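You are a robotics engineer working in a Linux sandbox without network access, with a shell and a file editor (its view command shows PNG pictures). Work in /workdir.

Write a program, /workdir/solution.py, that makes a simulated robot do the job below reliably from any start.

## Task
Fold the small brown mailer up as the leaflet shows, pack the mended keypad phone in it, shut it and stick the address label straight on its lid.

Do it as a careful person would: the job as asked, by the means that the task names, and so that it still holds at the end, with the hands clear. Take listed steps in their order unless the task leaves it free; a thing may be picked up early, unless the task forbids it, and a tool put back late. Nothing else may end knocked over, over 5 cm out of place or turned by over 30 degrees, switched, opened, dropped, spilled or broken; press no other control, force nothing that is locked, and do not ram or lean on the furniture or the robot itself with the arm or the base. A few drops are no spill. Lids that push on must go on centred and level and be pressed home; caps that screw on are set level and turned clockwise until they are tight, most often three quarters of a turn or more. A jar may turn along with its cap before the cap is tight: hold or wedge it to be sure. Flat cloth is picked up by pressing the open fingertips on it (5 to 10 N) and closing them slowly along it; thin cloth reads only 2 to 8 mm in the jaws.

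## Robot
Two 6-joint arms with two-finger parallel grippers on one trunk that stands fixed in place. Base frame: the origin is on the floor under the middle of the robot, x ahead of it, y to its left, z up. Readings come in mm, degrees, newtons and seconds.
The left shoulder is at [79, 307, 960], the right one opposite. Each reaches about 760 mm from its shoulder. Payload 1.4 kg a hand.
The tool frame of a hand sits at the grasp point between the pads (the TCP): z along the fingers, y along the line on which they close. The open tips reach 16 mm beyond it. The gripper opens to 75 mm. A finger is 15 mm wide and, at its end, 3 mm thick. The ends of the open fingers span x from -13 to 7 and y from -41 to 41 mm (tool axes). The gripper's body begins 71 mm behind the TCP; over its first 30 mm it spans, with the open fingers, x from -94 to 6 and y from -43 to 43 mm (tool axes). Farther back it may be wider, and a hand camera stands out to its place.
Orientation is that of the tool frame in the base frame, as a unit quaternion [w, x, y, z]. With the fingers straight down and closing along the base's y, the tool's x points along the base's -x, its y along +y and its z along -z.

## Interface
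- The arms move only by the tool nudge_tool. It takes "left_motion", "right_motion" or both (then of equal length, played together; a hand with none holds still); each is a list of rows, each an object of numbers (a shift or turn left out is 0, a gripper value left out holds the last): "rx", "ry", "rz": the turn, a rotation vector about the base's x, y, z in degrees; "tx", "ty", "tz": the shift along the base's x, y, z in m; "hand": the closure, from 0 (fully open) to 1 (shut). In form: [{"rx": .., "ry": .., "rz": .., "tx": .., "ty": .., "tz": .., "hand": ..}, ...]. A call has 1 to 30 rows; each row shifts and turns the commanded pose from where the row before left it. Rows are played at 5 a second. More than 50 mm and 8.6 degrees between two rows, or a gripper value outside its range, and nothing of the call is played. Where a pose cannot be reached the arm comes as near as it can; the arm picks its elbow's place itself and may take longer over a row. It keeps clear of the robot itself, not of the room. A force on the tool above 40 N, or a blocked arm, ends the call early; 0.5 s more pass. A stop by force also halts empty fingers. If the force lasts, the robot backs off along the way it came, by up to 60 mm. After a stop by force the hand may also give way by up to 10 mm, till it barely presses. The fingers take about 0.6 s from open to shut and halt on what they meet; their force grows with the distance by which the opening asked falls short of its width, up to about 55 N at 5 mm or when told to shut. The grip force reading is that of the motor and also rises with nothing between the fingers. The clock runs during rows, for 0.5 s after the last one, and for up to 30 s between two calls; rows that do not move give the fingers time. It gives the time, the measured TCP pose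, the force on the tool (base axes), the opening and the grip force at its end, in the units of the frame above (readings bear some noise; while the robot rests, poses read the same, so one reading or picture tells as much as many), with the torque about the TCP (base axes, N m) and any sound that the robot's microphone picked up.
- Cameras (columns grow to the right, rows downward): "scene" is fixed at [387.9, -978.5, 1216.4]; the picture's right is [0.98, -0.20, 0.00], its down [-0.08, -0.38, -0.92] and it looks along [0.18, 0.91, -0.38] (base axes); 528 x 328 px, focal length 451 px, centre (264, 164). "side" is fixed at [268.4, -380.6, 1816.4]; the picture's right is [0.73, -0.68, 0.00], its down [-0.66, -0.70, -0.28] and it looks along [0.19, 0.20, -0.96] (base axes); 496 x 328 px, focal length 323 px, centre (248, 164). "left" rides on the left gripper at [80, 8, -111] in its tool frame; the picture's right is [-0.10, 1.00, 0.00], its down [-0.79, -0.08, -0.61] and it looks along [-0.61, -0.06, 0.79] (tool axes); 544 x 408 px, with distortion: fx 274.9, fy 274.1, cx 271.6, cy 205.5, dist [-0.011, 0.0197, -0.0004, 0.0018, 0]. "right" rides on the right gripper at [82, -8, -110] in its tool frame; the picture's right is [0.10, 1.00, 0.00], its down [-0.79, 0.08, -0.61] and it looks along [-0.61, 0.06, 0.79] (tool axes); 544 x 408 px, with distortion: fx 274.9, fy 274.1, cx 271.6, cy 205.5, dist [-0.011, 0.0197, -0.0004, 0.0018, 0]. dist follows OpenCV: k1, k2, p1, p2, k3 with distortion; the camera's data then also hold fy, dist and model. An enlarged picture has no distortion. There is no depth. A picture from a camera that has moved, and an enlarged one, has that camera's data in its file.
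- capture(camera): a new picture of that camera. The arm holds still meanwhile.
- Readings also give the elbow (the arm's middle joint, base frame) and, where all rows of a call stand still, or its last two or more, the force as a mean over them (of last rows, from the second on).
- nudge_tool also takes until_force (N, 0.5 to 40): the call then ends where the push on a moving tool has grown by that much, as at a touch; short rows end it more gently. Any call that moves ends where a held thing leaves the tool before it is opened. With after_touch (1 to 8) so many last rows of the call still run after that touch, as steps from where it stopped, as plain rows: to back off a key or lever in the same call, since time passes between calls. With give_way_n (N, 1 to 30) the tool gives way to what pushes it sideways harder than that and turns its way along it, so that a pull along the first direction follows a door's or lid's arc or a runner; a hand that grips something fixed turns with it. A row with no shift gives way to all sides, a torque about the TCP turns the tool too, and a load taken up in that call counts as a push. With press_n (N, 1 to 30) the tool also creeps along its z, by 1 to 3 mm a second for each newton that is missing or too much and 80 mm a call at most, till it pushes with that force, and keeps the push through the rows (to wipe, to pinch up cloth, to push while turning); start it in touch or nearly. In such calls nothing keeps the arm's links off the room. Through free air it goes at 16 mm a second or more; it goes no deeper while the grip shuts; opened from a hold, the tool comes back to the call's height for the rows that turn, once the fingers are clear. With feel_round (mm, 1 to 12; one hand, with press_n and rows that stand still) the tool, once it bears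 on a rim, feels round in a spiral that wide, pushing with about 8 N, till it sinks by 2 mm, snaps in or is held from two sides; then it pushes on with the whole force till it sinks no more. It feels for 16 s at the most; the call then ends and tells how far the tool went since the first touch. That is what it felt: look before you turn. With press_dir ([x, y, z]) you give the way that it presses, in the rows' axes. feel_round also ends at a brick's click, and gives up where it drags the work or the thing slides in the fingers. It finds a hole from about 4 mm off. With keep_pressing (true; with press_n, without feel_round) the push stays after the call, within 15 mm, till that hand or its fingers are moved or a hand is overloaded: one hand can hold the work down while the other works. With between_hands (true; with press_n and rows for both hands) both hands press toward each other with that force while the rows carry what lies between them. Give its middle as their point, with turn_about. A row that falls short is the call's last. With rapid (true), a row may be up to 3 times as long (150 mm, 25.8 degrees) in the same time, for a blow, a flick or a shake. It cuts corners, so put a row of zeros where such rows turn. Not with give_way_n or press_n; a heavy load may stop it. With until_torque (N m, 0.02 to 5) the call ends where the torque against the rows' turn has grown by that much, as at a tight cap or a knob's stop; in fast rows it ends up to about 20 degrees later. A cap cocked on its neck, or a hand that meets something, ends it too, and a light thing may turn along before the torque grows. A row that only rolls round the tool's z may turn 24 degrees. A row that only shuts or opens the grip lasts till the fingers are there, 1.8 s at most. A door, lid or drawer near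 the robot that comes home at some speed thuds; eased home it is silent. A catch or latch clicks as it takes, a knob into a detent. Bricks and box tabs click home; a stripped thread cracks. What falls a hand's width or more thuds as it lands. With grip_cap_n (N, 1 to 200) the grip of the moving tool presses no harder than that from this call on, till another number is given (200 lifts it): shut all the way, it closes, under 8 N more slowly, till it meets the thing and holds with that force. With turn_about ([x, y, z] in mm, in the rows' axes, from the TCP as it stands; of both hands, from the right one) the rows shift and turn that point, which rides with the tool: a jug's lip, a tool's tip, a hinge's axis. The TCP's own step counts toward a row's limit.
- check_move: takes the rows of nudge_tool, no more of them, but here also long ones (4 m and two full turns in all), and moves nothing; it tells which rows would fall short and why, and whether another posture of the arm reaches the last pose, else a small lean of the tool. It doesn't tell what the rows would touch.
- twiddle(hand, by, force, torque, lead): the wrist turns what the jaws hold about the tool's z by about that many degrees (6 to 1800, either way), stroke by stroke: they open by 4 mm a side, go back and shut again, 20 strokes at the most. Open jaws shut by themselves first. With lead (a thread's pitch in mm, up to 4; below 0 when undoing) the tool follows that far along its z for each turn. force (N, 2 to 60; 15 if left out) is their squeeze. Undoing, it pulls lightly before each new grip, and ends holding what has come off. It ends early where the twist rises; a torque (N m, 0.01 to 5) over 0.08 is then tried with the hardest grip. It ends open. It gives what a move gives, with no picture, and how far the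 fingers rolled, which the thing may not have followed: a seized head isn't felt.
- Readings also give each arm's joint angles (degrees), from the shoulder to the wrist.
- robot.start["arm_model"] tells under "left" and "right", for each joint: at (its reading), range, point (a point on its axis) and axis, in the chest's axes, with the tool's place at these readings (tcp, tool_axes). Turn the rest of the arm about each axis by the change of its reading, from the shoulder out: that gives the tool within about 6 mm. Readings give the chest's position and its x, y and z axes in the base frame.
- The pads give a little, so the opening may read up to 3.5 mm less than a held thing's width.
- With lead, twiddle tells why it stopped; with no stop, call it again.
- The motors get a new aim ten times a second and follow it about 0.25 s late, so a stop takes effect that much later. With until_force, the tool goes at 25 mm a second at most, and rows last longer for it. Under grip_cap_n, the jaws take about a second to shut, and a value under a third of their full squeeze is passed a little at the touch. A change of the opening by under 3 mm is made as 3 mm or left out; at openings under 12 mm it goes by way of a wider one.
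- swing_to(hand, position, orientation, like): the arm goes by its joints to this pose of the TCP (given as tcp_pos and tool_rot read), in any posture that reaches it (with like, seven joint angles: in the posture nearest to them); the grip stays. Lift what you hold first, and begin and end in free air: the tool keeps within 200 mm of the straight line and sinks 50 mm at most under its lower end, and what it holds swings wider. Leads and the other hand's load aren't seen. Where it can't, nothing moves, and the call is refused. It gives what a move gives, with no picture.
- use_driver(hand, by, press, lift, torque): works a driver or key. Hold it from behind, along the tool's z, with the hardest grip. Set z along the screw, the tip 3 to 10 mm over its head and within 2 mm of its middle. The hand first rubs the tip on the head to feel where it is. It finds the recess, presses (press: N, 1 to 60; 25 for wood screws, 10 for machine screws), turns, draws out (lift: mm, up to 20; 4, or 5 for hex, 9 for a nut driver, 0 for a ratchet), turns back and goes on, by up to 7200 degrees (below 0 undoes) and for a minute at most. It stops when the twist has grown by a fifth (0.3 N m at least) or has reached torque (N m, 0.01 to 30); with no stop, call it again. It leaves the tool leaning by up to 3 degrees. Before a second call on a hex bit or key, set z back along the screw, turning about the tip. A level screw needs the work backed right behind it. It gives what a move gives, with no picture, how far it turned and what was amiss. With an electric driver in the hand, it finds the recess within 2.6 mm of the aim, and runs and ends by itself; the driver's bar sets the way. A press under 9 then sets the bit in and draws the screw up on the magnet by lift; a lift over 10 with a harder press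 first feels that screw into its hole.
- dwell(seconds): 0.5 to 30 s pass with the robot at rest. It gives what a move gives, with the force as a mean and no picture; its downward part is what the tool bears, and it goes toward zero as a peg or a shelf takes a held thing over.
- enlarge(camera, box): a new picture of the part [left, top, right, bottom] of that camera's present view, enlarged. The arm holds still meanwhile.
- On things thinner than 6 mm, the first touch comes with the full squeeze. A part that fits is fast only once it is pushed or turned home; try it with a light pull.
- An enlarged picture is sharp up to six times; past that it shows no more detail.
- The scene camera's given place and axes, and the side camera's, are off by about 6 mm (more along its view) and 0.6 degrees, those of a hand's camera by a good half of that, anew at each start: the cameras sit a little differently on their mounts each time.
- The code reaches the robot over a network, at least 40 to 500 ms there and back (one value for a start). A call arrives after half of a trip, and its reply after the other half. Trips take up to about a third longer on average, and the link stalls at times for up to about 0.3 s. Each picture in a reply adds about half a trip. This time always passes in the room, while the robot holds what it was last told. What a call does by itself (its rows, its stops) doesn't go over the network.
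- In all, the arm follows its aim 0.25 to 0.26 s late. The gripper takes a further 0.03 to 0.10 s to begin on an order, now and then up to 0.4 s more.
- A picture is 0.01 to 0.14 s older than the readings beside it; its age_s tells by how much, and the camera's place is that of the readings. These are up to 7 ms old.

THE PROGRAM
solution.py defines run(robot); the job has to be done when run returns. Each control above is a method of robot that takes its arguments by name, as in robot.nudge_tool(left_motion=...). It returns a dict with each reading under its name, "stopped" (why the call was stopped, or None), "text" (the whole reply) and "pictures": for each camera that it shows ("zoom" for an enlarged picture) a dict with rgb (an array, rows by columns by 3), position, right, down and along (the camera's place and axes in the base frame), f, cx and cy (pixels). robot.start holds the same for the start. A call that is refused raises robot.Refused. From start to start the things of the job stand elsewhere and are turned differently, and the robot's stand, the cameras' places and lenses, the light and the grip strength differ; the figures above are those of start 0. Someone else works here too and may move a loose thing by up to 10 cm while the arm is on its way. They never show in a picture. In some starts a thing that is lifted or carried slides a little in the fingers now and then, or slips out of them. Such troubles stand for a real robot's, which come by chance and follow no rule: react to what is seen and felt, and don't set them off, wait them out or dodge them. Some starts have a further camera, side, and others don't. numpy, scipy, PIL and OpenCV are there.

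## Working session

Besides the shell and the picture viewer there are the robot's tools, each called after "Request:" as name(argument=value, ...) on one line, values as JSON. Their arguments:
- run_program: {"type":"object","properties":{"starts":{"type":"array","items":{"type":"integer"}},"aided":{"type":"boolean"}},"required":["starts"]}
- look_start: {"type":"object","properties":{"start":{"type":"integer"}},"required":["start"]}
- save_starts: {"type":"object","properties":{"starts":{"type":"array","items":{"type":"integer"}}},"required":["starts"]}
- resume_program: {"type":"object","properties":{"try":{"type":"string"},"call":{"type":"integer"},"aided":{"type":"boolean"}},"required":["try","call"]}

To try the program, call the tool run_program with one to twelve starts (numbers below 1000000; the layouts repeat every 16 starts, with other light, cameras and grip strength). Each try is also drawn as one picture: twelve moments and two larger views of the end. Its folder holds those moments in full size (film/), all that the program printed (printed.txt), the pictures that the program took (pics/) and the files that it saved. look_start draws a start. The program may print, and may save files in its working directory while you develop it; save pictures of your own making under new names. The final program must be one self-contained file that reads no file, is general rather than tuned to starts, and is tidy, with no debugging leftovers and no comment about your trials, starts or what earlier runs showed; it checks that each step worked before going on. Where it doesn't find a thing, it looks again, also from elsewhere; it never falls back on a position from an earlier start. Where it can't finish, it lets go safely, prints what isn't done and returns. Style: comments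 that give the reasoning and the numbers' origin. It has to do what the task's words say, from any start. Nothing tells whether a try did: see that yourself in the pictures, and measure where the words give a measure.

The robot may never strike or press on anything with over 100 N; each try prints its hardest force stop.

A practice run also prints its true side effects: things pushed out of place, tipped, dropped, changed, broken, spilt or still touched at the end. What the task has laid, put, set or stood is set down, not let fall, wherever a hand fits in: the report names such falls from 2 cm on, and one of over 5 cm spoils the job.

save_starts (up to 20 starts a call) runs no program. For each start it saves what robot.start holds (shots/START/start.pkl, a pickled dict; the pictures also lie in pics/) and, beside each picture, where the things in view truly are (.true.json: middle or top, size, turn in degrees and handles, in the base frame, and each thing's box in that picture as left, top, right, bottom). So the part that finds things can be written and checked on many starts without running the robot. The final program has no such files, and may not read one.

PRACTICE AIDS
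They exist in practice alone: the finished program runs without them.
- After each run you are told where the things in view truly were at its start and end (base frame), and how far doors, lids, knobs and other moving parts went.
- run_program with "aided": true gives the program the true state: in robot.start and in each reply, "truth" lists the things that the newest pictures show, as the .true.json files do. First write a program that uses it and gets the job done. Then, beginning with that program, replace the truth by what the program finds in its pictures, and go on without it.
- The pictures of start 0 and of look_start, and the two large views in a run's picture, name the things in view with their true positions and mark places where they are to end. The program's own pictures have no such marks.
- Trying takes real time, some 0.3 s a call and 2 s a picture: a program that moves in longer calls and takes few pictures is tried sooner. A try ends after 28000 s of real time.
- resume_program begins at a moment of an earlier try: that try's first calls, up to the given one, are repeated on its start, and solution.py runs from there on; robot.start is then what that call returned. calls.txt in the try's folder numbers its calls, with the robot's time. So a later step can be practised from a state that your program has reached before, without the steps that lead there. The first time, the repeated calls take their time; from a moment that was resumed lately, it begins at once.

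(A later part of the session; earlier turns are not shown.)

```bash
cd /workdir; ls; wc -l src/*; cat src/10_geometry.py src/20_card.py
```

```text
dev
pics
runs
shots
solution.py
src
start0
tools
view
   171 src/10_geometry.py
    67 src/20_card.py
   257 src/30_arm.py
   159 src/40_room.py
    92 src/45_moves.py
   175 src/50_views.py
   121 src/55_things.py
    97 src/70_survey.py
   150 src/75_pushing.py
   345 src/80_folding.py
   154 src/85_finishing.py
   117 src/88_stations.py
   105 src/90_job.py
  2010 total
"""Fold the mailer, pack the phone, shut the lid and stick the address label on it.

The hand cameras first find the flat blank, whose known outline also calibrates both arms. From then on the
program goes round one loop: look at the mailer (its place and the angle of every crease), pick the first step of
the leaflet that is not yet done, plan it against a model of arms, card and surroundings, and do it. So every step
is checked by the next look, and repeated where it did not take.

Units are mm, degrees and N. A pose is a 4x4 matrix. The mailer's frame has its origin in the middle of the base's
upper face, X to the right wall, Y to the back wall and Z up. "side" is +1 for right and -1 for left.
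"""
from collections import Counter, namedtuple

import cv2
import numpy as np
from scipy.optimize import least_squares
from scipy.spatial import cKDTree
from scipy.spatial.transform import Rotation

RAD = np.pi / 180
EX, EY, EZ = np.eye(3)
TABLE = 740.0  # height of the bench, as the fixed cameras see it; the calibration refers both arms to it
CARD = 3.0  # thickness of the card


class Failed(Exception):
    """A step cannot be planned, or did not go as planned."""


class Stopped(Failed):
    """The robot has ended a move early."""


# ---------------------------------------------------------------------------------------------------- geometry
def unit(v):
    v = np.asarray(v, float)
    return v / (np.linalg.norm(v, axis=-1, keepdims=True) + 1e-12)


def sin(degrees):
    return np.sin(np.radians(degrees))


def cos(degrees):
    return np.cos(np.radians(degrees))


def wrap(degrees):
    return (degrees + 180) % 360 - 180


def from_rotvec(v):
    return cv2.Rodrigues(np.asarray(v, float))[0]


def rot(axis, degrees):
    return from_rotvec(unit(axis) * degrees * RAD)


def turned(order, *degrees):
    """Turns about the named axes, each riding on those before it. Takes whole arrays of angles."""
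    angles = np.stack(np.broadcast_arrays(*degrees), -1)
    turns = Rotation.from_euler(order, angles.reshape(-1, len(order)), degrees=True)
    return turns.as_matrix().reshape(angles.shape[:-1] + (3, 3))


def vector(*parts):
    return np.stack(np.broadcast_arrays(*parts), -1).astype(float)


def pose(R=None, p=(0, 0, 0)):
    T = np.eye(4)
    T[:3, 3] = p
    if R is not None:
        T[:3, :3] = R
    return T


def level(x, y, yaw, z=TABLE + CARD):
    """Pose of something that lies level; by default at the height of the mailer's frame."""
    return pose(rot(EZ, yaw), (x, y, z))


def xy_yaw(T):
    return np.array([T[0, 3], T[1, 3], np.arctan2(T[1, 0], T[0, 0]) / RAD])


def inv(T):
    return pose(T[:3, :3].T, -T[:3, :3].T @ T[:3, 3])


def apply(T, points):
    return np.asarray(points, float) @ T[:3, :3].T + T[:3, 3]


def shift(T, by):
    T = np.array(T)
    T[..., :3, 3] += by
    return T


def about(point, axis, degrees):
    """The turn about a line."""
    R = rot(axis, degrees)
    return pose(R, point - R @ np.asarray(point, float))


def diff(A, B):
    """Shift and rotation vector (radians) that lead from B to A."""
    return np.r_[A[:3, 3] - B[:3, 3], Rotation.from_matrix(A[:3, :3] @ B[:3, :3].T).as_rotvec()]


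def line(A, B, step=30, turn=6):
    """Poses from after A up to B, at most step and turn apart."""
    d = diff(B, A)
    n = int(np.ceil(max(1, np.linalg.norm(d[:3]) / step, np.linalg.norm(d[3:]) / RAD / turn)))
    return [pose(from_rotvec(d[3:] * k / n) @ A[:3, :3], A[:3, 3] + d[:3] * k / n) for k in range(1, n + 1)]


def axes(z, x):
    """The rotation with this z axis and an x axis as near to x as can be."""
    z = unit(z)
    x = unit(x - z * np.dot(x, z))
    return np.stack([x, np.cross(z, x), z], 1)


def between(table, u):
    """The row u of a table of key values; a fractional u lies between two rows."""
    return np.array([np.interp(u, np.arange(len(table)), column) for column in np.transpose(table)])


def mirrored(half):
    """A whole outline from its right half."""
    return np.array(list(half) + [(-x, y) for x, y in half[::-1] if x], float)


def rectangle(length, width):
    return np.array([(1, -1), (1, 1), (-1, 1), (-1, -1)]) * (length / 2, width / 2)


def lifted(points, z=0.0):
    points = np.asarray(points, float)
    return np.concatenate([points, np.full(points.shape[:-1] + (1,), z)], -1)


def edge_samples(outline, step):
    """Points along an anticlockwise outline, and the way it runs at each."""
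    points, along = [], []
    for a, b in zip(outline, np.roll(outline, -1, 0)):
        length = np.linalg.norm(b - a)
        n = max(1, int(length / step)) * (length >= 5)
        points += [a + (b - a) * (k + 0.5) / n for k in range(n)]
        along += [(b - a) / length] * n
    return lifted(points), lifted(along)


class Outline:
    """A flat shape with a table of the distance to its edge (below 0 inside), at 1 mm."""
    MARGIN = 70

    def __init__(self, points):
        self.points = np.array(points, float)
        self.low = np.floor(self.points.min(0)) - self.MARGIN
        size = np.ceil(self.points.max(0) + self.MARGIN - self.low).astype(int)
        mask = np.zeros(size[::-1] * 2, np.uint8)
        cv2.fillPoly(mask, [np.int32((self.points - self.low) * 32)], 1, shift=4)
        inside, outside = (cv2.distanceTransform(m, cv2.DIST_L2, cv2.DIST_MASK_PRECISE) for m in (mask, 1 - mask))
        self.field = (outside - inside)[::2, ::2].T / 2

    def distance(self, p):
        i, j = (np.clip(np.rint(p[..., k] - self.low[k]), 0, self.field.shape[k] - 1).astype(int) for k in (0, 1))
        return self.field[i, j]


# ---------------------------------------------------------------------------------------------------- the mailer
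# The cut of the blank, measured in pictures taken from straight above: its right half, from the thumb notch in the
# front wall round to the middle of the tuck flap.
BLANK = mirrored([
    (0, -91.1), (5.6, -92.6), (9.6, -96.6), (11.1, -102), (90.8, -102), (90.8, -100), (114, -98.4), (140, -84.4),
    (140, -60.5), (137, -57.3), (137, -55.1), (142, -55.1), (142, -51.6), (194.3, -48.5), (194.3, -38),
    (196.4, -36.5), (196.4, -20.5), (194.3, -19), (194.3, 19), (196.4, 20.5), (196.4, 36.5), (194.3, 38),
    (194.3, 48.5), (142, 51.6), (142, 55.1), (137, 55.1), (137, 57.3), (140, 60.5), (140, 84.4), (114, 98.4),
    (90.8, 100), (90.8, 101.5), (83, 101.5), (83, 105.5), (89, 106.8), (100, 113.9), (109.6, 126.3), (116.4, 139.3),
    (121, 149.3), (121, 186.5), (82.4, 200.2), (82.4, 206.3), (77.5, 206.3), (77.5, 228.5), (75.2, 235.8),
    (70.8, 242), (64.6, 246.2), (57.5, 248.4), (0, 248.4)])
BLANK_SHAPE = Outline(BLANK)
LETTER = {1: "R", -1: "L"}


class Panel:
    """A stiff part of the blank. It hangs on its parent by a crease through `hinge`, and lies toward `outward`."""

    def __init__(self, parent, hinge, outward, points):
        self.parent, self.outline = parent, Outline(points)
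        self.hinge = np.array([*hinge, -CARD / 2])
        self.axis = np.array([outward[1], -outward[0], 0.0])


def cut_panels():
    """Parents come before their children. A crease reads 0 when flat and 90 when folded up."""
    panels = {
        "base": Panel(None, (0, 0), (0, 1), rectangle(186, 108)),
        "front": Panel("base", (0, -54), (0, -1), mirrored([(0, -91), (8, -94), (11, -102), (90.8, -102), (90.8, -54)])),
        "back": Panel("base", (0, 54), (0, 1), mirrored([(90.8, 54), (90.8, 101.7)])),
        "lid": Panel("back", (0, 102), (0, 1), mirrored([(82.4, 102), (82.4, 206.5)])),
        "tuck": Panel("lid", (0, 207), (0, 1), mirrored(
            [(77.5, 207), (77.5, 228.5), (75.2, 235.8), (70.8, 242), (64.6, 246.2), (57.5, 248.4)]))}
    ear = [(90, 57.3), (137, 57.3), (140, 60.5), (140, 84.4), (114, 98.4), (90, 100)]
    # On either side: front and back ear, outer wall, wall top, inner wall with its two tabs, and the lid's wing.
    halves = {
        "fear": ("front", 90, [(x, -y) for x, y in ear[::-1]]),
        "bear": ("back", 90, ear),
        "out": ("base", 93, [(93, -55.1), (141, -55.1), (141, 55.1), (93, 55.1)]),
        "top": ("out", 141, [(141, -51.6), (148, -51.3), (148, 51.3), (141, 51.6)]),
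        "in": ("top", 148, [(148, -51.3), (194.3, -48.5), (194.3, -38), (196.4, -36.5), (196.4, -20.5), (194.3, -19),
                            (194.3, 19), (196.4, 20.5), (196.4, 36.5), (194.3, 38), (194.3, 48.5), (148, 51.3)]),
        "wing": ("lid", 82, [(82, 105.5), (89, 106.8), (100, 113.9), (109.6, 126.3), (116.4, 139.3), (121, 149.3),
                             (121, 186.5), (82, 200.2)])}
    for side, letter in LETTER.items():
        for name, (parent, x, points) in halves.items():
            panels[letter + name] = Panel(letter + parent if parent in halves else parent, (side * x, 0), (side, 0),
                                          [(side * a, b) for a, b in points[::side]])
    return panels


PANELS = cut_panels()
CREASES = list(PANELS)[1:]


def frames(angles):
    """For each panel, the pose that takes a point of the flat blank to the mailer's frame.

    The angle "tilt" rocks the whole mailer about the front crease.
    """
    out = {"base": about((0, -54, -CARD), EX, angles.get("tilt", 0))}
    for name in CREASES:
        panel = PANELS[name]
        out[name] = out[panel.parent] @ about(panel.hinge, panel.axis, angles.get(name, 0))
    return out
```

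```bash
cd /workdir; cat src/30_arm.py src/40_room.py
```

```text
# ---------------------------------------------------------------------------------------------------- the arms
HANDS = {-1: "left", 1: "right"}
JOINTS = [0, 1, 3, 4, 5, 6]  # the third of the seven readings belongs to no joint
OPEN = 75.0
TIP = np.array([0, 0, 16.0])  # the point between the fingertips, in the tool's frame
# What the joints do under load, from the readings beside camera poses: the servo's stiffness (N m per radian), the
# give of the link that no reading shows (radians per N m), its slack, and the lag that friction usually causes.
SERVO = np.array([80, 80, 80, 10, 10, 10.0])
GIVE = np.array([0, 0.045, -0.07, 0.72, 0.85, 0]) * RAD
SLACK = np.array([-0.165, -0.07, -0.04, -0.02, -0.06, -0.03]) * RAD
FRICTION = np.array([0.2, 1.0, 0.95, 0.75, 0.7, 0.6]) * RAD
MASSES = np.array([1.47, 0.98, 0.47, 0.40, 0.55])  # kg: upper arm, forearm, two wrist links, gripper
SHOULDER_TILT = -0.9  # both shoulder mounts nod by about this much


def place(R, p, point=TIP):
    """Tool poses with the rotations R that put a point of the tool at p. Takes whole arrays."""
    R = np.asarray(R)
    p = np.asarray(p, float) - (R @ np.asarray(point, float)[..., None])[..., 0]
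    T = np.zeros(p.shape[:-1] + (4, 4))
    T[..., :3, :3], T[..., :3, 3], T[..., 3, 3] = R, p, 1
    return T


def read_pose(reply, hand):
    w, x, y, z = reply[hand + "_tool_rot"]
    return pose(Rotation.from_quat([x, y, z, w]).as_matrix(), reply[hand + "_tcp_pos"])


def camera_pose(picture):
    R = np.stack([picture["right"], picture["down"], picture["along"]], 1)
    return pose(Rotation.from_matrix(R).as_matrix(), picture["position"])


class Chain:
    """The arm as its readings see it. Joint angles are in radians."""

    def __init__(self, model, chest):
        self.home = np.radians(model["at"])[JOINTS]
        self.limits = np.radians(model["range"])[JOINTS]
        self.points = np.array(model["point"])[JOINTS] + chest
        self.axes = unit(np.array(model["axis"])[JOINTS])
        R = Rotation.from_matrix(np.array(model["tool_axes"]).T).as_matrix()
        self.tool = pose(R, np.array(model["tcp"]) + chest)

    def links(self, q):
        """The tool's pose, and a point on each joint's axis and its direction."""
        R, p, points, directions = np.eye(3), np.zeros(3), np.empty((6, 3)), np.empty((6, 3))
        for i in range(6):
            points[i], directions[i] = R @ self.points[i] + p, R @ self.axes[i]
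            R = R @ from_rotvec(self.axes[i] * (q[i] - self.home[i]))
            p = points[i] - R @ self.points[i]
        return pose(R, p) @ self.tool, points, directions

    def forward(self, q):
        return self.links(q)[0]

    def jacobian(self, q):
        T, points, directions = self.links(q)
        return T, np.vstack([np.cross(directions, T[:3, 3] - points).T, directions.T])

    def inverse(self, T, q, limited=True):
        """Joint angles for T, from q on, and the mm that they fall short (a radian counts as 200 mm)."""
        weights = np.array([1, 1, 1, 200, 200, 200.0])
        for _ in range(40):
            now, J = self.jacobian(q)
            error, J = diff(T, now) * weights, J * weights[:, None]
            if np.abs(error).max() < 0.01:
                break
            step = np.linalg.solve(J.T @ J + 10 * np.eye(6), J.T @ error)
            q = q + step * min(1, 0.4 / np.abs(step).max())
            q = np.clip(q, *self.limits.T) if limited else q
        return q, np.linalg.norm(error)


class Arm:
    """One soft arm: where its tool truly is, and what to command so that it gets somewhere and pushes there.

    A joint stops short of its command by its friction, and gives way to a load like a spring. Both are added to
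    the commands beforehand, which makes the arm exact in free air and lets it press with a chosen force.
    """

    def __init__(self, side, start):
        self.side, self.name = side, HANDS[side]
        self.chain = Chain(start["arm_model"][self.name], np.round(start["chest position"], -1))
        self.read(start)
        self.command_q = self.q.copy()
        self.nominal_mount = inv(read_pose(start, self.name)) @ camera_pose(start["pictures"][self.name])
        self.offset, self.friction = np.zeros(6), FRICTION.copy()
        self.doubt = np.tile(np.diag([0.15, 0.3]) ** 2 * RAD ** 2, (6, 1, 1))  # of offset and friction
        self.opening, self.load, self.travelled = OPEN, np.zeros(9), np.zeros(6)
        self.calibrate(np.eye(18)[16] * SHOULDER_TILT)
        self.restart(start)

    def calibrate(self, x):
        """x: six joint zeros, shift and turn of the camera's mount, shift and turn of the shoulder."""
        shoulder = pose(None, self.chain.points[0])
        self.zero = x[:6] * RAD
        self.mount = self.nominal_mount @ pose(from_rotvec(x[9:12] * RAD), x[6:9])
        self.base = shoulder @ pose(from_rotvec(x[15:18] * RAD), x[12:15]) @ inv(shoulder)
        self.goal, self.goal_q = self.pose(), self.q.copy()

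    def read(self, reply):
        rough = np.radians(reply[self.name + "_joint angles"])[JOINTS]
        self.q = self.chain.inverse(read_pose(reply, self.name), rough, limited=False)[0]
        self.width = reply[self.name + "_width"]

    def restart(self, reply):
        """After a stop, the robot takes the place it has reached for its command, though not exactly."""
        self.command, self.command_q = read_pose(reply, self.name), self.q.copy()
        self.goal, self.goal_q = self.pose(), self.q.copy()
        self.heading, self.adrift = np.zeros(6), True

    def gravity(self, q):
        T, points, directions = self.chain.links(q)
        centres = np.array([points[1:3].mean(0), points[2:4].mean(0), points[4], points[5], apply(T, (-45, 0, -110))])
        borne = MASSES * (np.arange(1, 6) >= np.arange(6)[:, None])
        lever = ((centres - points[:, None]) * borne[..., None]).sum(1) / 1000
        return -9.81 * (directions[:, 0] * lever[:, 1] - directions[:, 1] * lever[:, 0])

    def friction_at(self, q):
        """The shoulder's friction grows with the weight it bears."""
        return self.friction + np.eye(6)[1] * 0.13 * RAD * (abs(self.gravity(q)[1]) - 7)

    def bent(self):
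        """The joint angles with the give and slack that the readings miss."""
        lag, friction = self.command_q - self.q, self.friction_at(self.q)
        torque = SERVO * (lag - self.offset - np.clip(lag - self.offset, -friction, friction))
        return self.q + GIVE * (self.gravity(self.q) - torque) + SLACK * np.clip(lag / FRICTION, -1, 1)

    def pose(self):
        return self.base @ self.chain.forward(self.bent() + self.zero)

    def compliance(self, point):
        """How far a point of the tool gives way, in mm per N."""
        T, J = self.chain.jacobian(self.q)
        moves = J[:3] + np.cross(J[3:].T, T[:3, :3] @ point).T
        return moves @ np.diag(1 / SERVO + GIVE) @ moves.T / 1000

    def plan(self, path, loads):
        """The poses to command for a path of true poses. A load is force, point of the tool, and torque (N mm)."""
        q, resting, heading, travelled, commands = self.goal_q, self.q, self.heading, np.zeros(6), []
        for T, load in zip(path, loads):
            q, short = self.chain.inverse(inv(self.base) @ T, q + self.zero + GIVE * self.gravity(q))
            if short > 15:
                raise Failed(f"the {self.name} arm does not reach")
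            q = q - self.zero - GIVE * self.gravity(q)
            step = q - resting
            moving = np.abs(step) > 0.12 * RAD
            travelled = np.where(moving & (np.sign(step) != heading), 0, travelled) + np.abs(step) * moving
            heading, resting = np.where(moving, np.sign(step), heading), np.where(moving, q, resting)
            wrench = np.r_[load[:3], np.cross(T[:3, :3] @ load[3:6], load[:3]) + load[6:]]
            spring = self.chain.jacobian(q)[1].T @ wrench / 1000 * (1 / SERVO + GIVE)
            commands.append(q + self.offset + heading * (0.9 * self.friction_at(q) - SLACK) + spring)
        state = dict(goal=path[-1], goal_q=q, heading=heading, travelled=travelled, load=loads[-1], command_q=commands[-1])
        return [self.chain.forward(c) for c in commands], state

    def learn(self):
        """After a move through free air, a Kalman filter per joint updates its offset and its friction."""
        lag = self.command_q - self.q - self.offset - self.heading * self.friction_at(self.q)
        self.doubt += np.diag([0.05, 0.03]) ** 2 * RAD ** 2
        for i in np.flatnonzero(self.travelled > 0.8 * RAD):
            seen = np.array([1, self.heading[i]])
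            gain = self.doubt[i] @ seen / (seen @ self.doubt[i] @ seen + (0.2 * RAD) ** 2)
            self.offset[i] += gain[0] * np.clip(lag[i], -RAD, RAD)
            self.friction[i] += gain[1] * np.clip(lag[i], -RAD, RAD)
            self.doubt[i] -= np.outer(gain, seen @ self.doubt[i])


def load(force, point=TIP, torque=(0, 0, 0)):
    """What a point of the tool is to exert."""
    return np.r_[force, point, torque].astype(float)


def padded(values, n):
    values = list(values)
    return values + values[-1:] * (n - len(values))


class Rig:
    """Both arms behind the robot's calls."""

    def __init__(self, robot):
        self.robot = robot
        self.arms = {side: Arm(side, robot.start) for side in HANDS}
        self.stopped, self.heard = None, ""

    def call(self, name, **arguments):
        reply = getattr(self.robot, name)(**arguments)
        dev_call(self, name, reply)  #DEV
        if "left_tcp_pos" in reply:
            for arm in self.arms.values():
                arm.read(reply)
        return reply

    def play(self, moves, rest=1, free=False, cap=None, resumes=4):
        """moves: arm -> (true poses, openings, loads), one row each; shorter lists hold their last value."""
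        n = max(len(path) for path, _, _ in moves.values())
        moves = {arm: [padded(values, n) for values in move] for arm, move in moves.items()}
        plans = {arm: arm.plan(path, loads) for arm, (path, _, loads) in moves.items()}
        rows, source = {arm: [] for arm in moves}, []
        for k in range(n):
            steps = {arm: diff(plan[k], plan[k - 1] if k else arm.command) for arm, (plan, _) in plans.items()}
            parts = int(np.ceil(max(max(1, np.linalg.norm(d[:3]) / 49, np.linalg.norm(d[3:]) / RAD / 8.5)
                                    for d in steps.values())))  # a row may have 50 mm and 8.6 degrees
            source += [k] * parts
            for arm, d in steps.items():
                row = np.r_[d[:3] / parts / 1000, d[3:] / RAD / parts, np.clip(1 - moves[arm][1][k] / OPEN, 0, 1)]
                rows[arm] += [dict(zip(("tx", "ty", "tz", "rx", "ry", "rz", "hand"), row.tolist()))] * parts
        source += [n - 1] * rest
        for arm, (plan, state) in plans.items():
            vars(arm).update(state, command=plan[-1], opening=moves[arm][1][-1])
            rows[arm] += [{"hand": rows[arm][-1]["hand"]}] * rest
        options, self.heard = {} if cap is None else {"grip_cap_n": cap}, ""
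        for first in range(0, len(source), 30):
            reply = self.call("nudge_tool", **{a.name + "_motion": rows[a][first:first + 30] for a in moves}, **options)
            self.stopped, self.heard = reply["stopped"], self.heard + reply["text"]
            if self.stopped:
                # A stop lets go of both arms' commands, also of an arm that only stood and pressed.
                for arm in self.arms.values():
                    if arm not in moves and arm.load[:3].any():
                        moves[arm] = [[arm.goal] * n, [arm.opening] * n, [arm.load] * n]
                    arm.restart(reply)
                # Card that slips off a finger counts as a thing lost, but is no reason to stop folding.
                if "left the tool" in self.stopped and resumes:
                    row = [int(word) for word in self.stopped.split() if word.isdigit()][:1] or [1]
                    k = source[min(first + row[0], len(source)) - 1]
                    left = {arm: [values[k:] for values in move] for arm, move in moves.items()}
                    return self.play(left, rest, False, cap, resumes - 1)
                raise Stopped(self.stopped)
        for arm in moves:
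            arm.adrift |= f"{arm.name} hand out of reach" in self.heard
            if free and arm.adrift and not arm.load[:3].any():
                self.anchor(arm)
            elif free:
                arm.learn()

    def anchor(self, arm):
        """Rows are relative, so after a stop the robot's command is not exactly known. A swing sets it anew."""
        arm.command_q = arm.command_q - arm.offset
        arm.command = arm.chain.forward(arm.command_q)
        x, y, z, w = Rotation.from_matrix(arm.command[:3, :3]).as_quat().tolist()
        try:
            self.call("swing_to", hand=arm.name, position=arm.command[:3, 3].tolist(), orientation=[w, x, y, z],
                      like=np.insert(np.degrees(arm.command_q), 2, 0).tolist())
        except self.robot.Refused as refusal:
            dev_log("  swing refused", refusal)  #DEV
            arm.restart(self.call("dwell", seconds=0.5))
            return
        arm.offset, arm.adrift = np.zeros(6), False
        arm.doubt[:, 0], arm.doubt[:, :, 0], arm.doubt[:, 0, 0] = 0, 0, (0.15 * RAD) ** 2
        dev_log("  anchored", arm.name, *[(a.command_q - a.q) / RAD for a in self.arms.values()], verbose=True)  #DEV

    def dwell(self, seconds):
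        self.call("dwell", seconds=seconds)


# ---------------------------------------------------------------------------------------------------- clearance
AHEAD = rot(EZ, -90)  # the mailer's axes when its front faces the robot
UPRIGHT = axes(-EZ, -EY)  # fingers down, closing along X, the camera toward the mailer's front


def hand_turn(side, angles):
    """The tool's rotation in the mailer's axes, for arrays of (lean, back, spin).

    From UPRIGHT, spin swings the camera to the hand's own side, lean tips the wrist to that side, and back tips
    it toward the mailer's front.
    """
    lean, back, spin = np.moveaxis(np.asarray(angles, float), -1, 0)
    return turned("XYZ", back, side * lean, side * spin) @ UPRIGHT


def hand_tilt(side, tilt, azimuth, spin=0):
    """The rotation that tips the wrist toward an azimuth (0: the front, 90: its own side), both fingertips level."""
    return turned("ZXZ", side * azimuth, tilt, side * spin) @ UPRIGHT


def posture(arm, T):
    """Closed-form inverse kinematics for whole arrays of poses, with the link lengths of the arm model.

    Gives the degrees that are left to the nearest joint limit, and points along wrist, forearm and upper arm.
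    """
    upper, fore, wrist_link, s = 264.0, 252.2, 74.0, -arm.side
    shoulder, R = np.array([60, 300 * s, 960.0]), T[..., :3, :3]
    wrist = R @ (-44, 0, -166.3) + T[..., :3, 3] - shoulder
    x, z, outward = R[..., 0], R[..., 2], unit(wrist * (1, 1, 0))
    pitch = np.arctan2((z * outward).sum(-1), z[..., 2]) % (2 * np.pi)
    along = outward * np.sin(pitch)[..., None] + EZ * np.cos(pitch)[..., None]
    across = outward * np.cos(pitch)[..., None] - EZ * np.sin(pitch)[..., None]
    knuckle = wrist - wrist_link * along
    r, h = (knuckle * outward).sum(-1) - 20, knuckle[..., 2]
    bend = np.arccos(np.clip((r * r + h * h - upper ** 2 - fore ** 2) / (2 * upper * fore), -1, 1))
    lift = np.arctan2(r, h) - np.arctan2(fore * np.sin(bend), upper + fore * np.cos(bend))
    q = np.stack([-s * np.arctan2(wrist[..., 1], wrist[..., 0]), lift, bend + 13.76 * RAD,
                  pitch - lift - bend - 13.76 * RAD, np.arccos(np.clip(-s * (z * np.cross(EZ, outward)).sum(-1), -1, 1)),
                  np.arctan2((x * np.cross(-s * z, across)).sum(-1), (x * across).sum(-1))], -1)
    margin = np.minimum(q - arm.chain.limits[:, 0], arm.chain.limits[:, 1] - q).min(-1) / RAD
    margin = np.minimum(margin, (upper + fore - np.hypot(r, h)) / 2)
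    elbow = outward * (20 + upper * np.sin(lift))[..., None] + EZ * upper * np.cos(lift)[..., None]
    points = [wrist - across * 45, wrist - across * 70] + [knuckle + (elbow - knuckle) * t for t in np.linspace(0, 1, 6)]
    return margin, np.stack(points + [elbow * t for t in (0.75, 0.5, 0.25, 0)], -2) + shoulder


def hand_spheres():
    """The shut hand as spheres: centre, radius, the finger it moves with (-1, 0, 1), and the gap it should keep."""
    spheres = []
    for finger in (-1, 1):
        for z in (13, 5, -5, -17, -30, -44, -60):  # a finger thickens toward its root, and its -x side slopes out
            r = 1.5 + (16 - z) * 0.1
            back = -5 if z > 10 else -13 - max(0, 4 - z) * 1.05
            spheres += [(x, finger * r, z, r + 1, finger, 3 * (z < -10))
                        for x in np.linspace(6 - r, back + r, int(max(2, (6 - back) / max(2 * r, 8) + 1)))]
    spheres += [(x, y, -85, 15, 0, 6) for x in (-80, -56, -32, -8) for y in (-30, -10, 10, 30)]  # rail
    spheres += [(-44, 0, z, 31, 0, 10) for z in (-110, -135, -160, -185)]  # motor
    spheres += [(x, 0, -113, 7, 0, 12) for x in (0, 20, 40, 60)] + [(88, 0, -120, 22, 0, 8)]  # camera on its stalk
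    return np.array(spheres)


HAND = hand_spheres()
RADIUS = np.r_[HAND[:, 3], 33, 33, 42, [40] * 9]  # the hand's spheres, then those of the arm
KEEP = np.r_[HAND[:, 5], [12] * 12]  # 0 marks the fingertips
FINGER = np.r_[HAND[:, 4] != 0, [False] * 12]


def body(arm, T, opening):
    """The centres of the arm's spheres at the poses T, and the margin to its joint limits."""
    margin, links = posture(arm, T)
    local = HAND[:, :3] + np.asarray(opening, float)[..., None, None] / 2 * HAND[:, 4:5] * EY
    return np.concatenate([local @ np.swapaxes(T[..., :3, :3], -1, -2) + T[..., None, :3, 3], links], -2), margin


def swept(arm, T, opening):
    """The space that an arm takes up over the poses T: a search tree for each size of sphere."""
    centres = body(arm, np.asarray(T), opening)[0].reshape(-1, len(RADIUS), 3)
    sizes = (0, 5, 10, 15, 22, 33, 42)
    return [(cKDTree(centres[:, (RADIUS > low) & (RADIUS <= high)].reshape(-1, 3)), high)
            for low, high in zip(sizes, sizes[1:])]


def block_gap(points, block):
    T, half = block
    return np.linalg.norm(np.maximum(np.abs(apply(inv(T), points)) - half, 0), axis=-1)


class Room:
    """What is known of the things on the bench, and the search for hand poses that keep clear of them."""

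    def __init__(self):
        self.M = None  # the mailer's pose
        self.angles = dict.fromkeys(CREASES, 0.0)
        self.cramp = 0.0  # the mm of room that the plans made so far lack
        self.blocks = {"trunk": (pose(None, (0, 0, 426)), np.array([162, 900, 426]))}  # pose and half sizes

    def state(self, **changes):
        return {**self.angles, **changes}

    def spot(self, name, x, y, off, changes):
        """The point `off` mm off the outer face of a panel, at (x, y) of the flat blank, in the mailer's frame."""
        return apply(frames(self.state(**changes))[name], (x, y, -CARD - off))

    def gaps(self, arm, T, opening, states=None, touch=(), other=()):
        """Spare room of each candidate path T[n], by what limits it. states: the creases at each pose of the paths.

        The fingers may meet the panels in `touch`; `other` is the space swept by the other arm.
        """
        centres, margin = body(arm, T, opening)
        need = RADIUS + KEEP
        gaps = {"reach": (margin - 6).min(-1) * 1.5, "bench": (centres[..., 2] - TABLE - need)[..., KEEP > 0].min((1, 2))}
        camera = centres[..., len(HAND) - 1:len(HAND), :]  # the one part of the hand that can meet its own upper arm
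        gaps["own arm"] = np.linalg.norm(camera - centres[..., -5:, :], axis=-1).min((1, 2)) - 100
        for name, block in self.blocks.items():
            gaps[name] = (block_gap(centres, block) - need - 10).min((1, 2))
        states = [] if self.M is None else states or [self.angles]
        for k, angles in enumerate(states):
            points = centres[:, k:k + 1] if len(states) == centres.shape[1] else centres
            for name, F in frames(angles).items():
                if F[2, 2] > 0.999 and abs(F[2, 3]) < CARD:  # it lies on the bench
                    continue
                p = apply(inv(self.M @ F), points)
                gap = np.hypot(np.maximum(PANELS[name].outline.distance(p), 0),
                               np.maximum(np.abs(p[..., 2] + CARD / 2) - CARD / 2, 0)) - need
                gap = np.where(KEEP == 0, 99, gap + 12 * FINGER) if name in touch else gap + 8 * (KEEP == 0)
                gaps[name] = np.minimum(gaps.get(name, 99), gap.min((1, 2)))
        for tree, radius in other:
            gap = (tree.query(centres, distance_upper_bound=100)[0] - radius - RADIUS - 14).min((1, 2))
            gaps["other arm"] = np.minimum(gaps.get("other arm", 99), gap)
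        return gaps

    def spare(self, *arguments, **options):
        return np.min(list(self.gaps(*arguments, **options).values()), 0)

    def best(self, arm, make, like, span, opening, states=None, touch=(), other=(), pull=6):
        """Searches like +- span for the numbers whose path make(x), in the mailer's frame, has the most room.

        10 mm to spare are enough; beyond that, numbers near `like` win. Gives the path and the numbers.
        """
        like, span, rng = np.array(like, float), np.array(span, float), np.random.default_rng(0)
        tries = np.vstack([0 * like, rng.uniform(-1, 1, (160, len(like))) * (span > 0)])
        for generation in range(5):
            if generation == 0 and self.spare(arm, self.M @ make(like[None]), opening, states, touch, other)[0] >= 10:
                kept = tries[:1]
                break
            spare = self.spare(arm, self.M @ make(like + tries * span), opening, states, touch, other)
            kept = tries[np.argsort(pull * np.sqrt((tries ** 2).mean(1)) - np.minimum(spare, 10))[:10]]
            noise = rng.normal(0, 0.25 * 0.7 ** generation, (80, len(like)))
            tries = np.vstack([kept, np.clip(np.repeat(kept, 8, 0) + noise, -1, 1) * (span > 0)])
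        x = like + kept[0] * span
        path = make(x[None])
        gaps = {name: gap[0] for name, gap in self.gaps(arm, self.M @ path, opening, states, touch, other).items()}
        dev_plan(self, arm, x, gaps)  #DEV
        self.cramp += max(0, -min(gaps.values()))
        if min(gaps.values()) < -15 or gaps["reach"] < -6:
            raise Failed(f"no room for the {arm.name} hand ({min(gaps, key=gaps.get)})")
        return path[0], x
```

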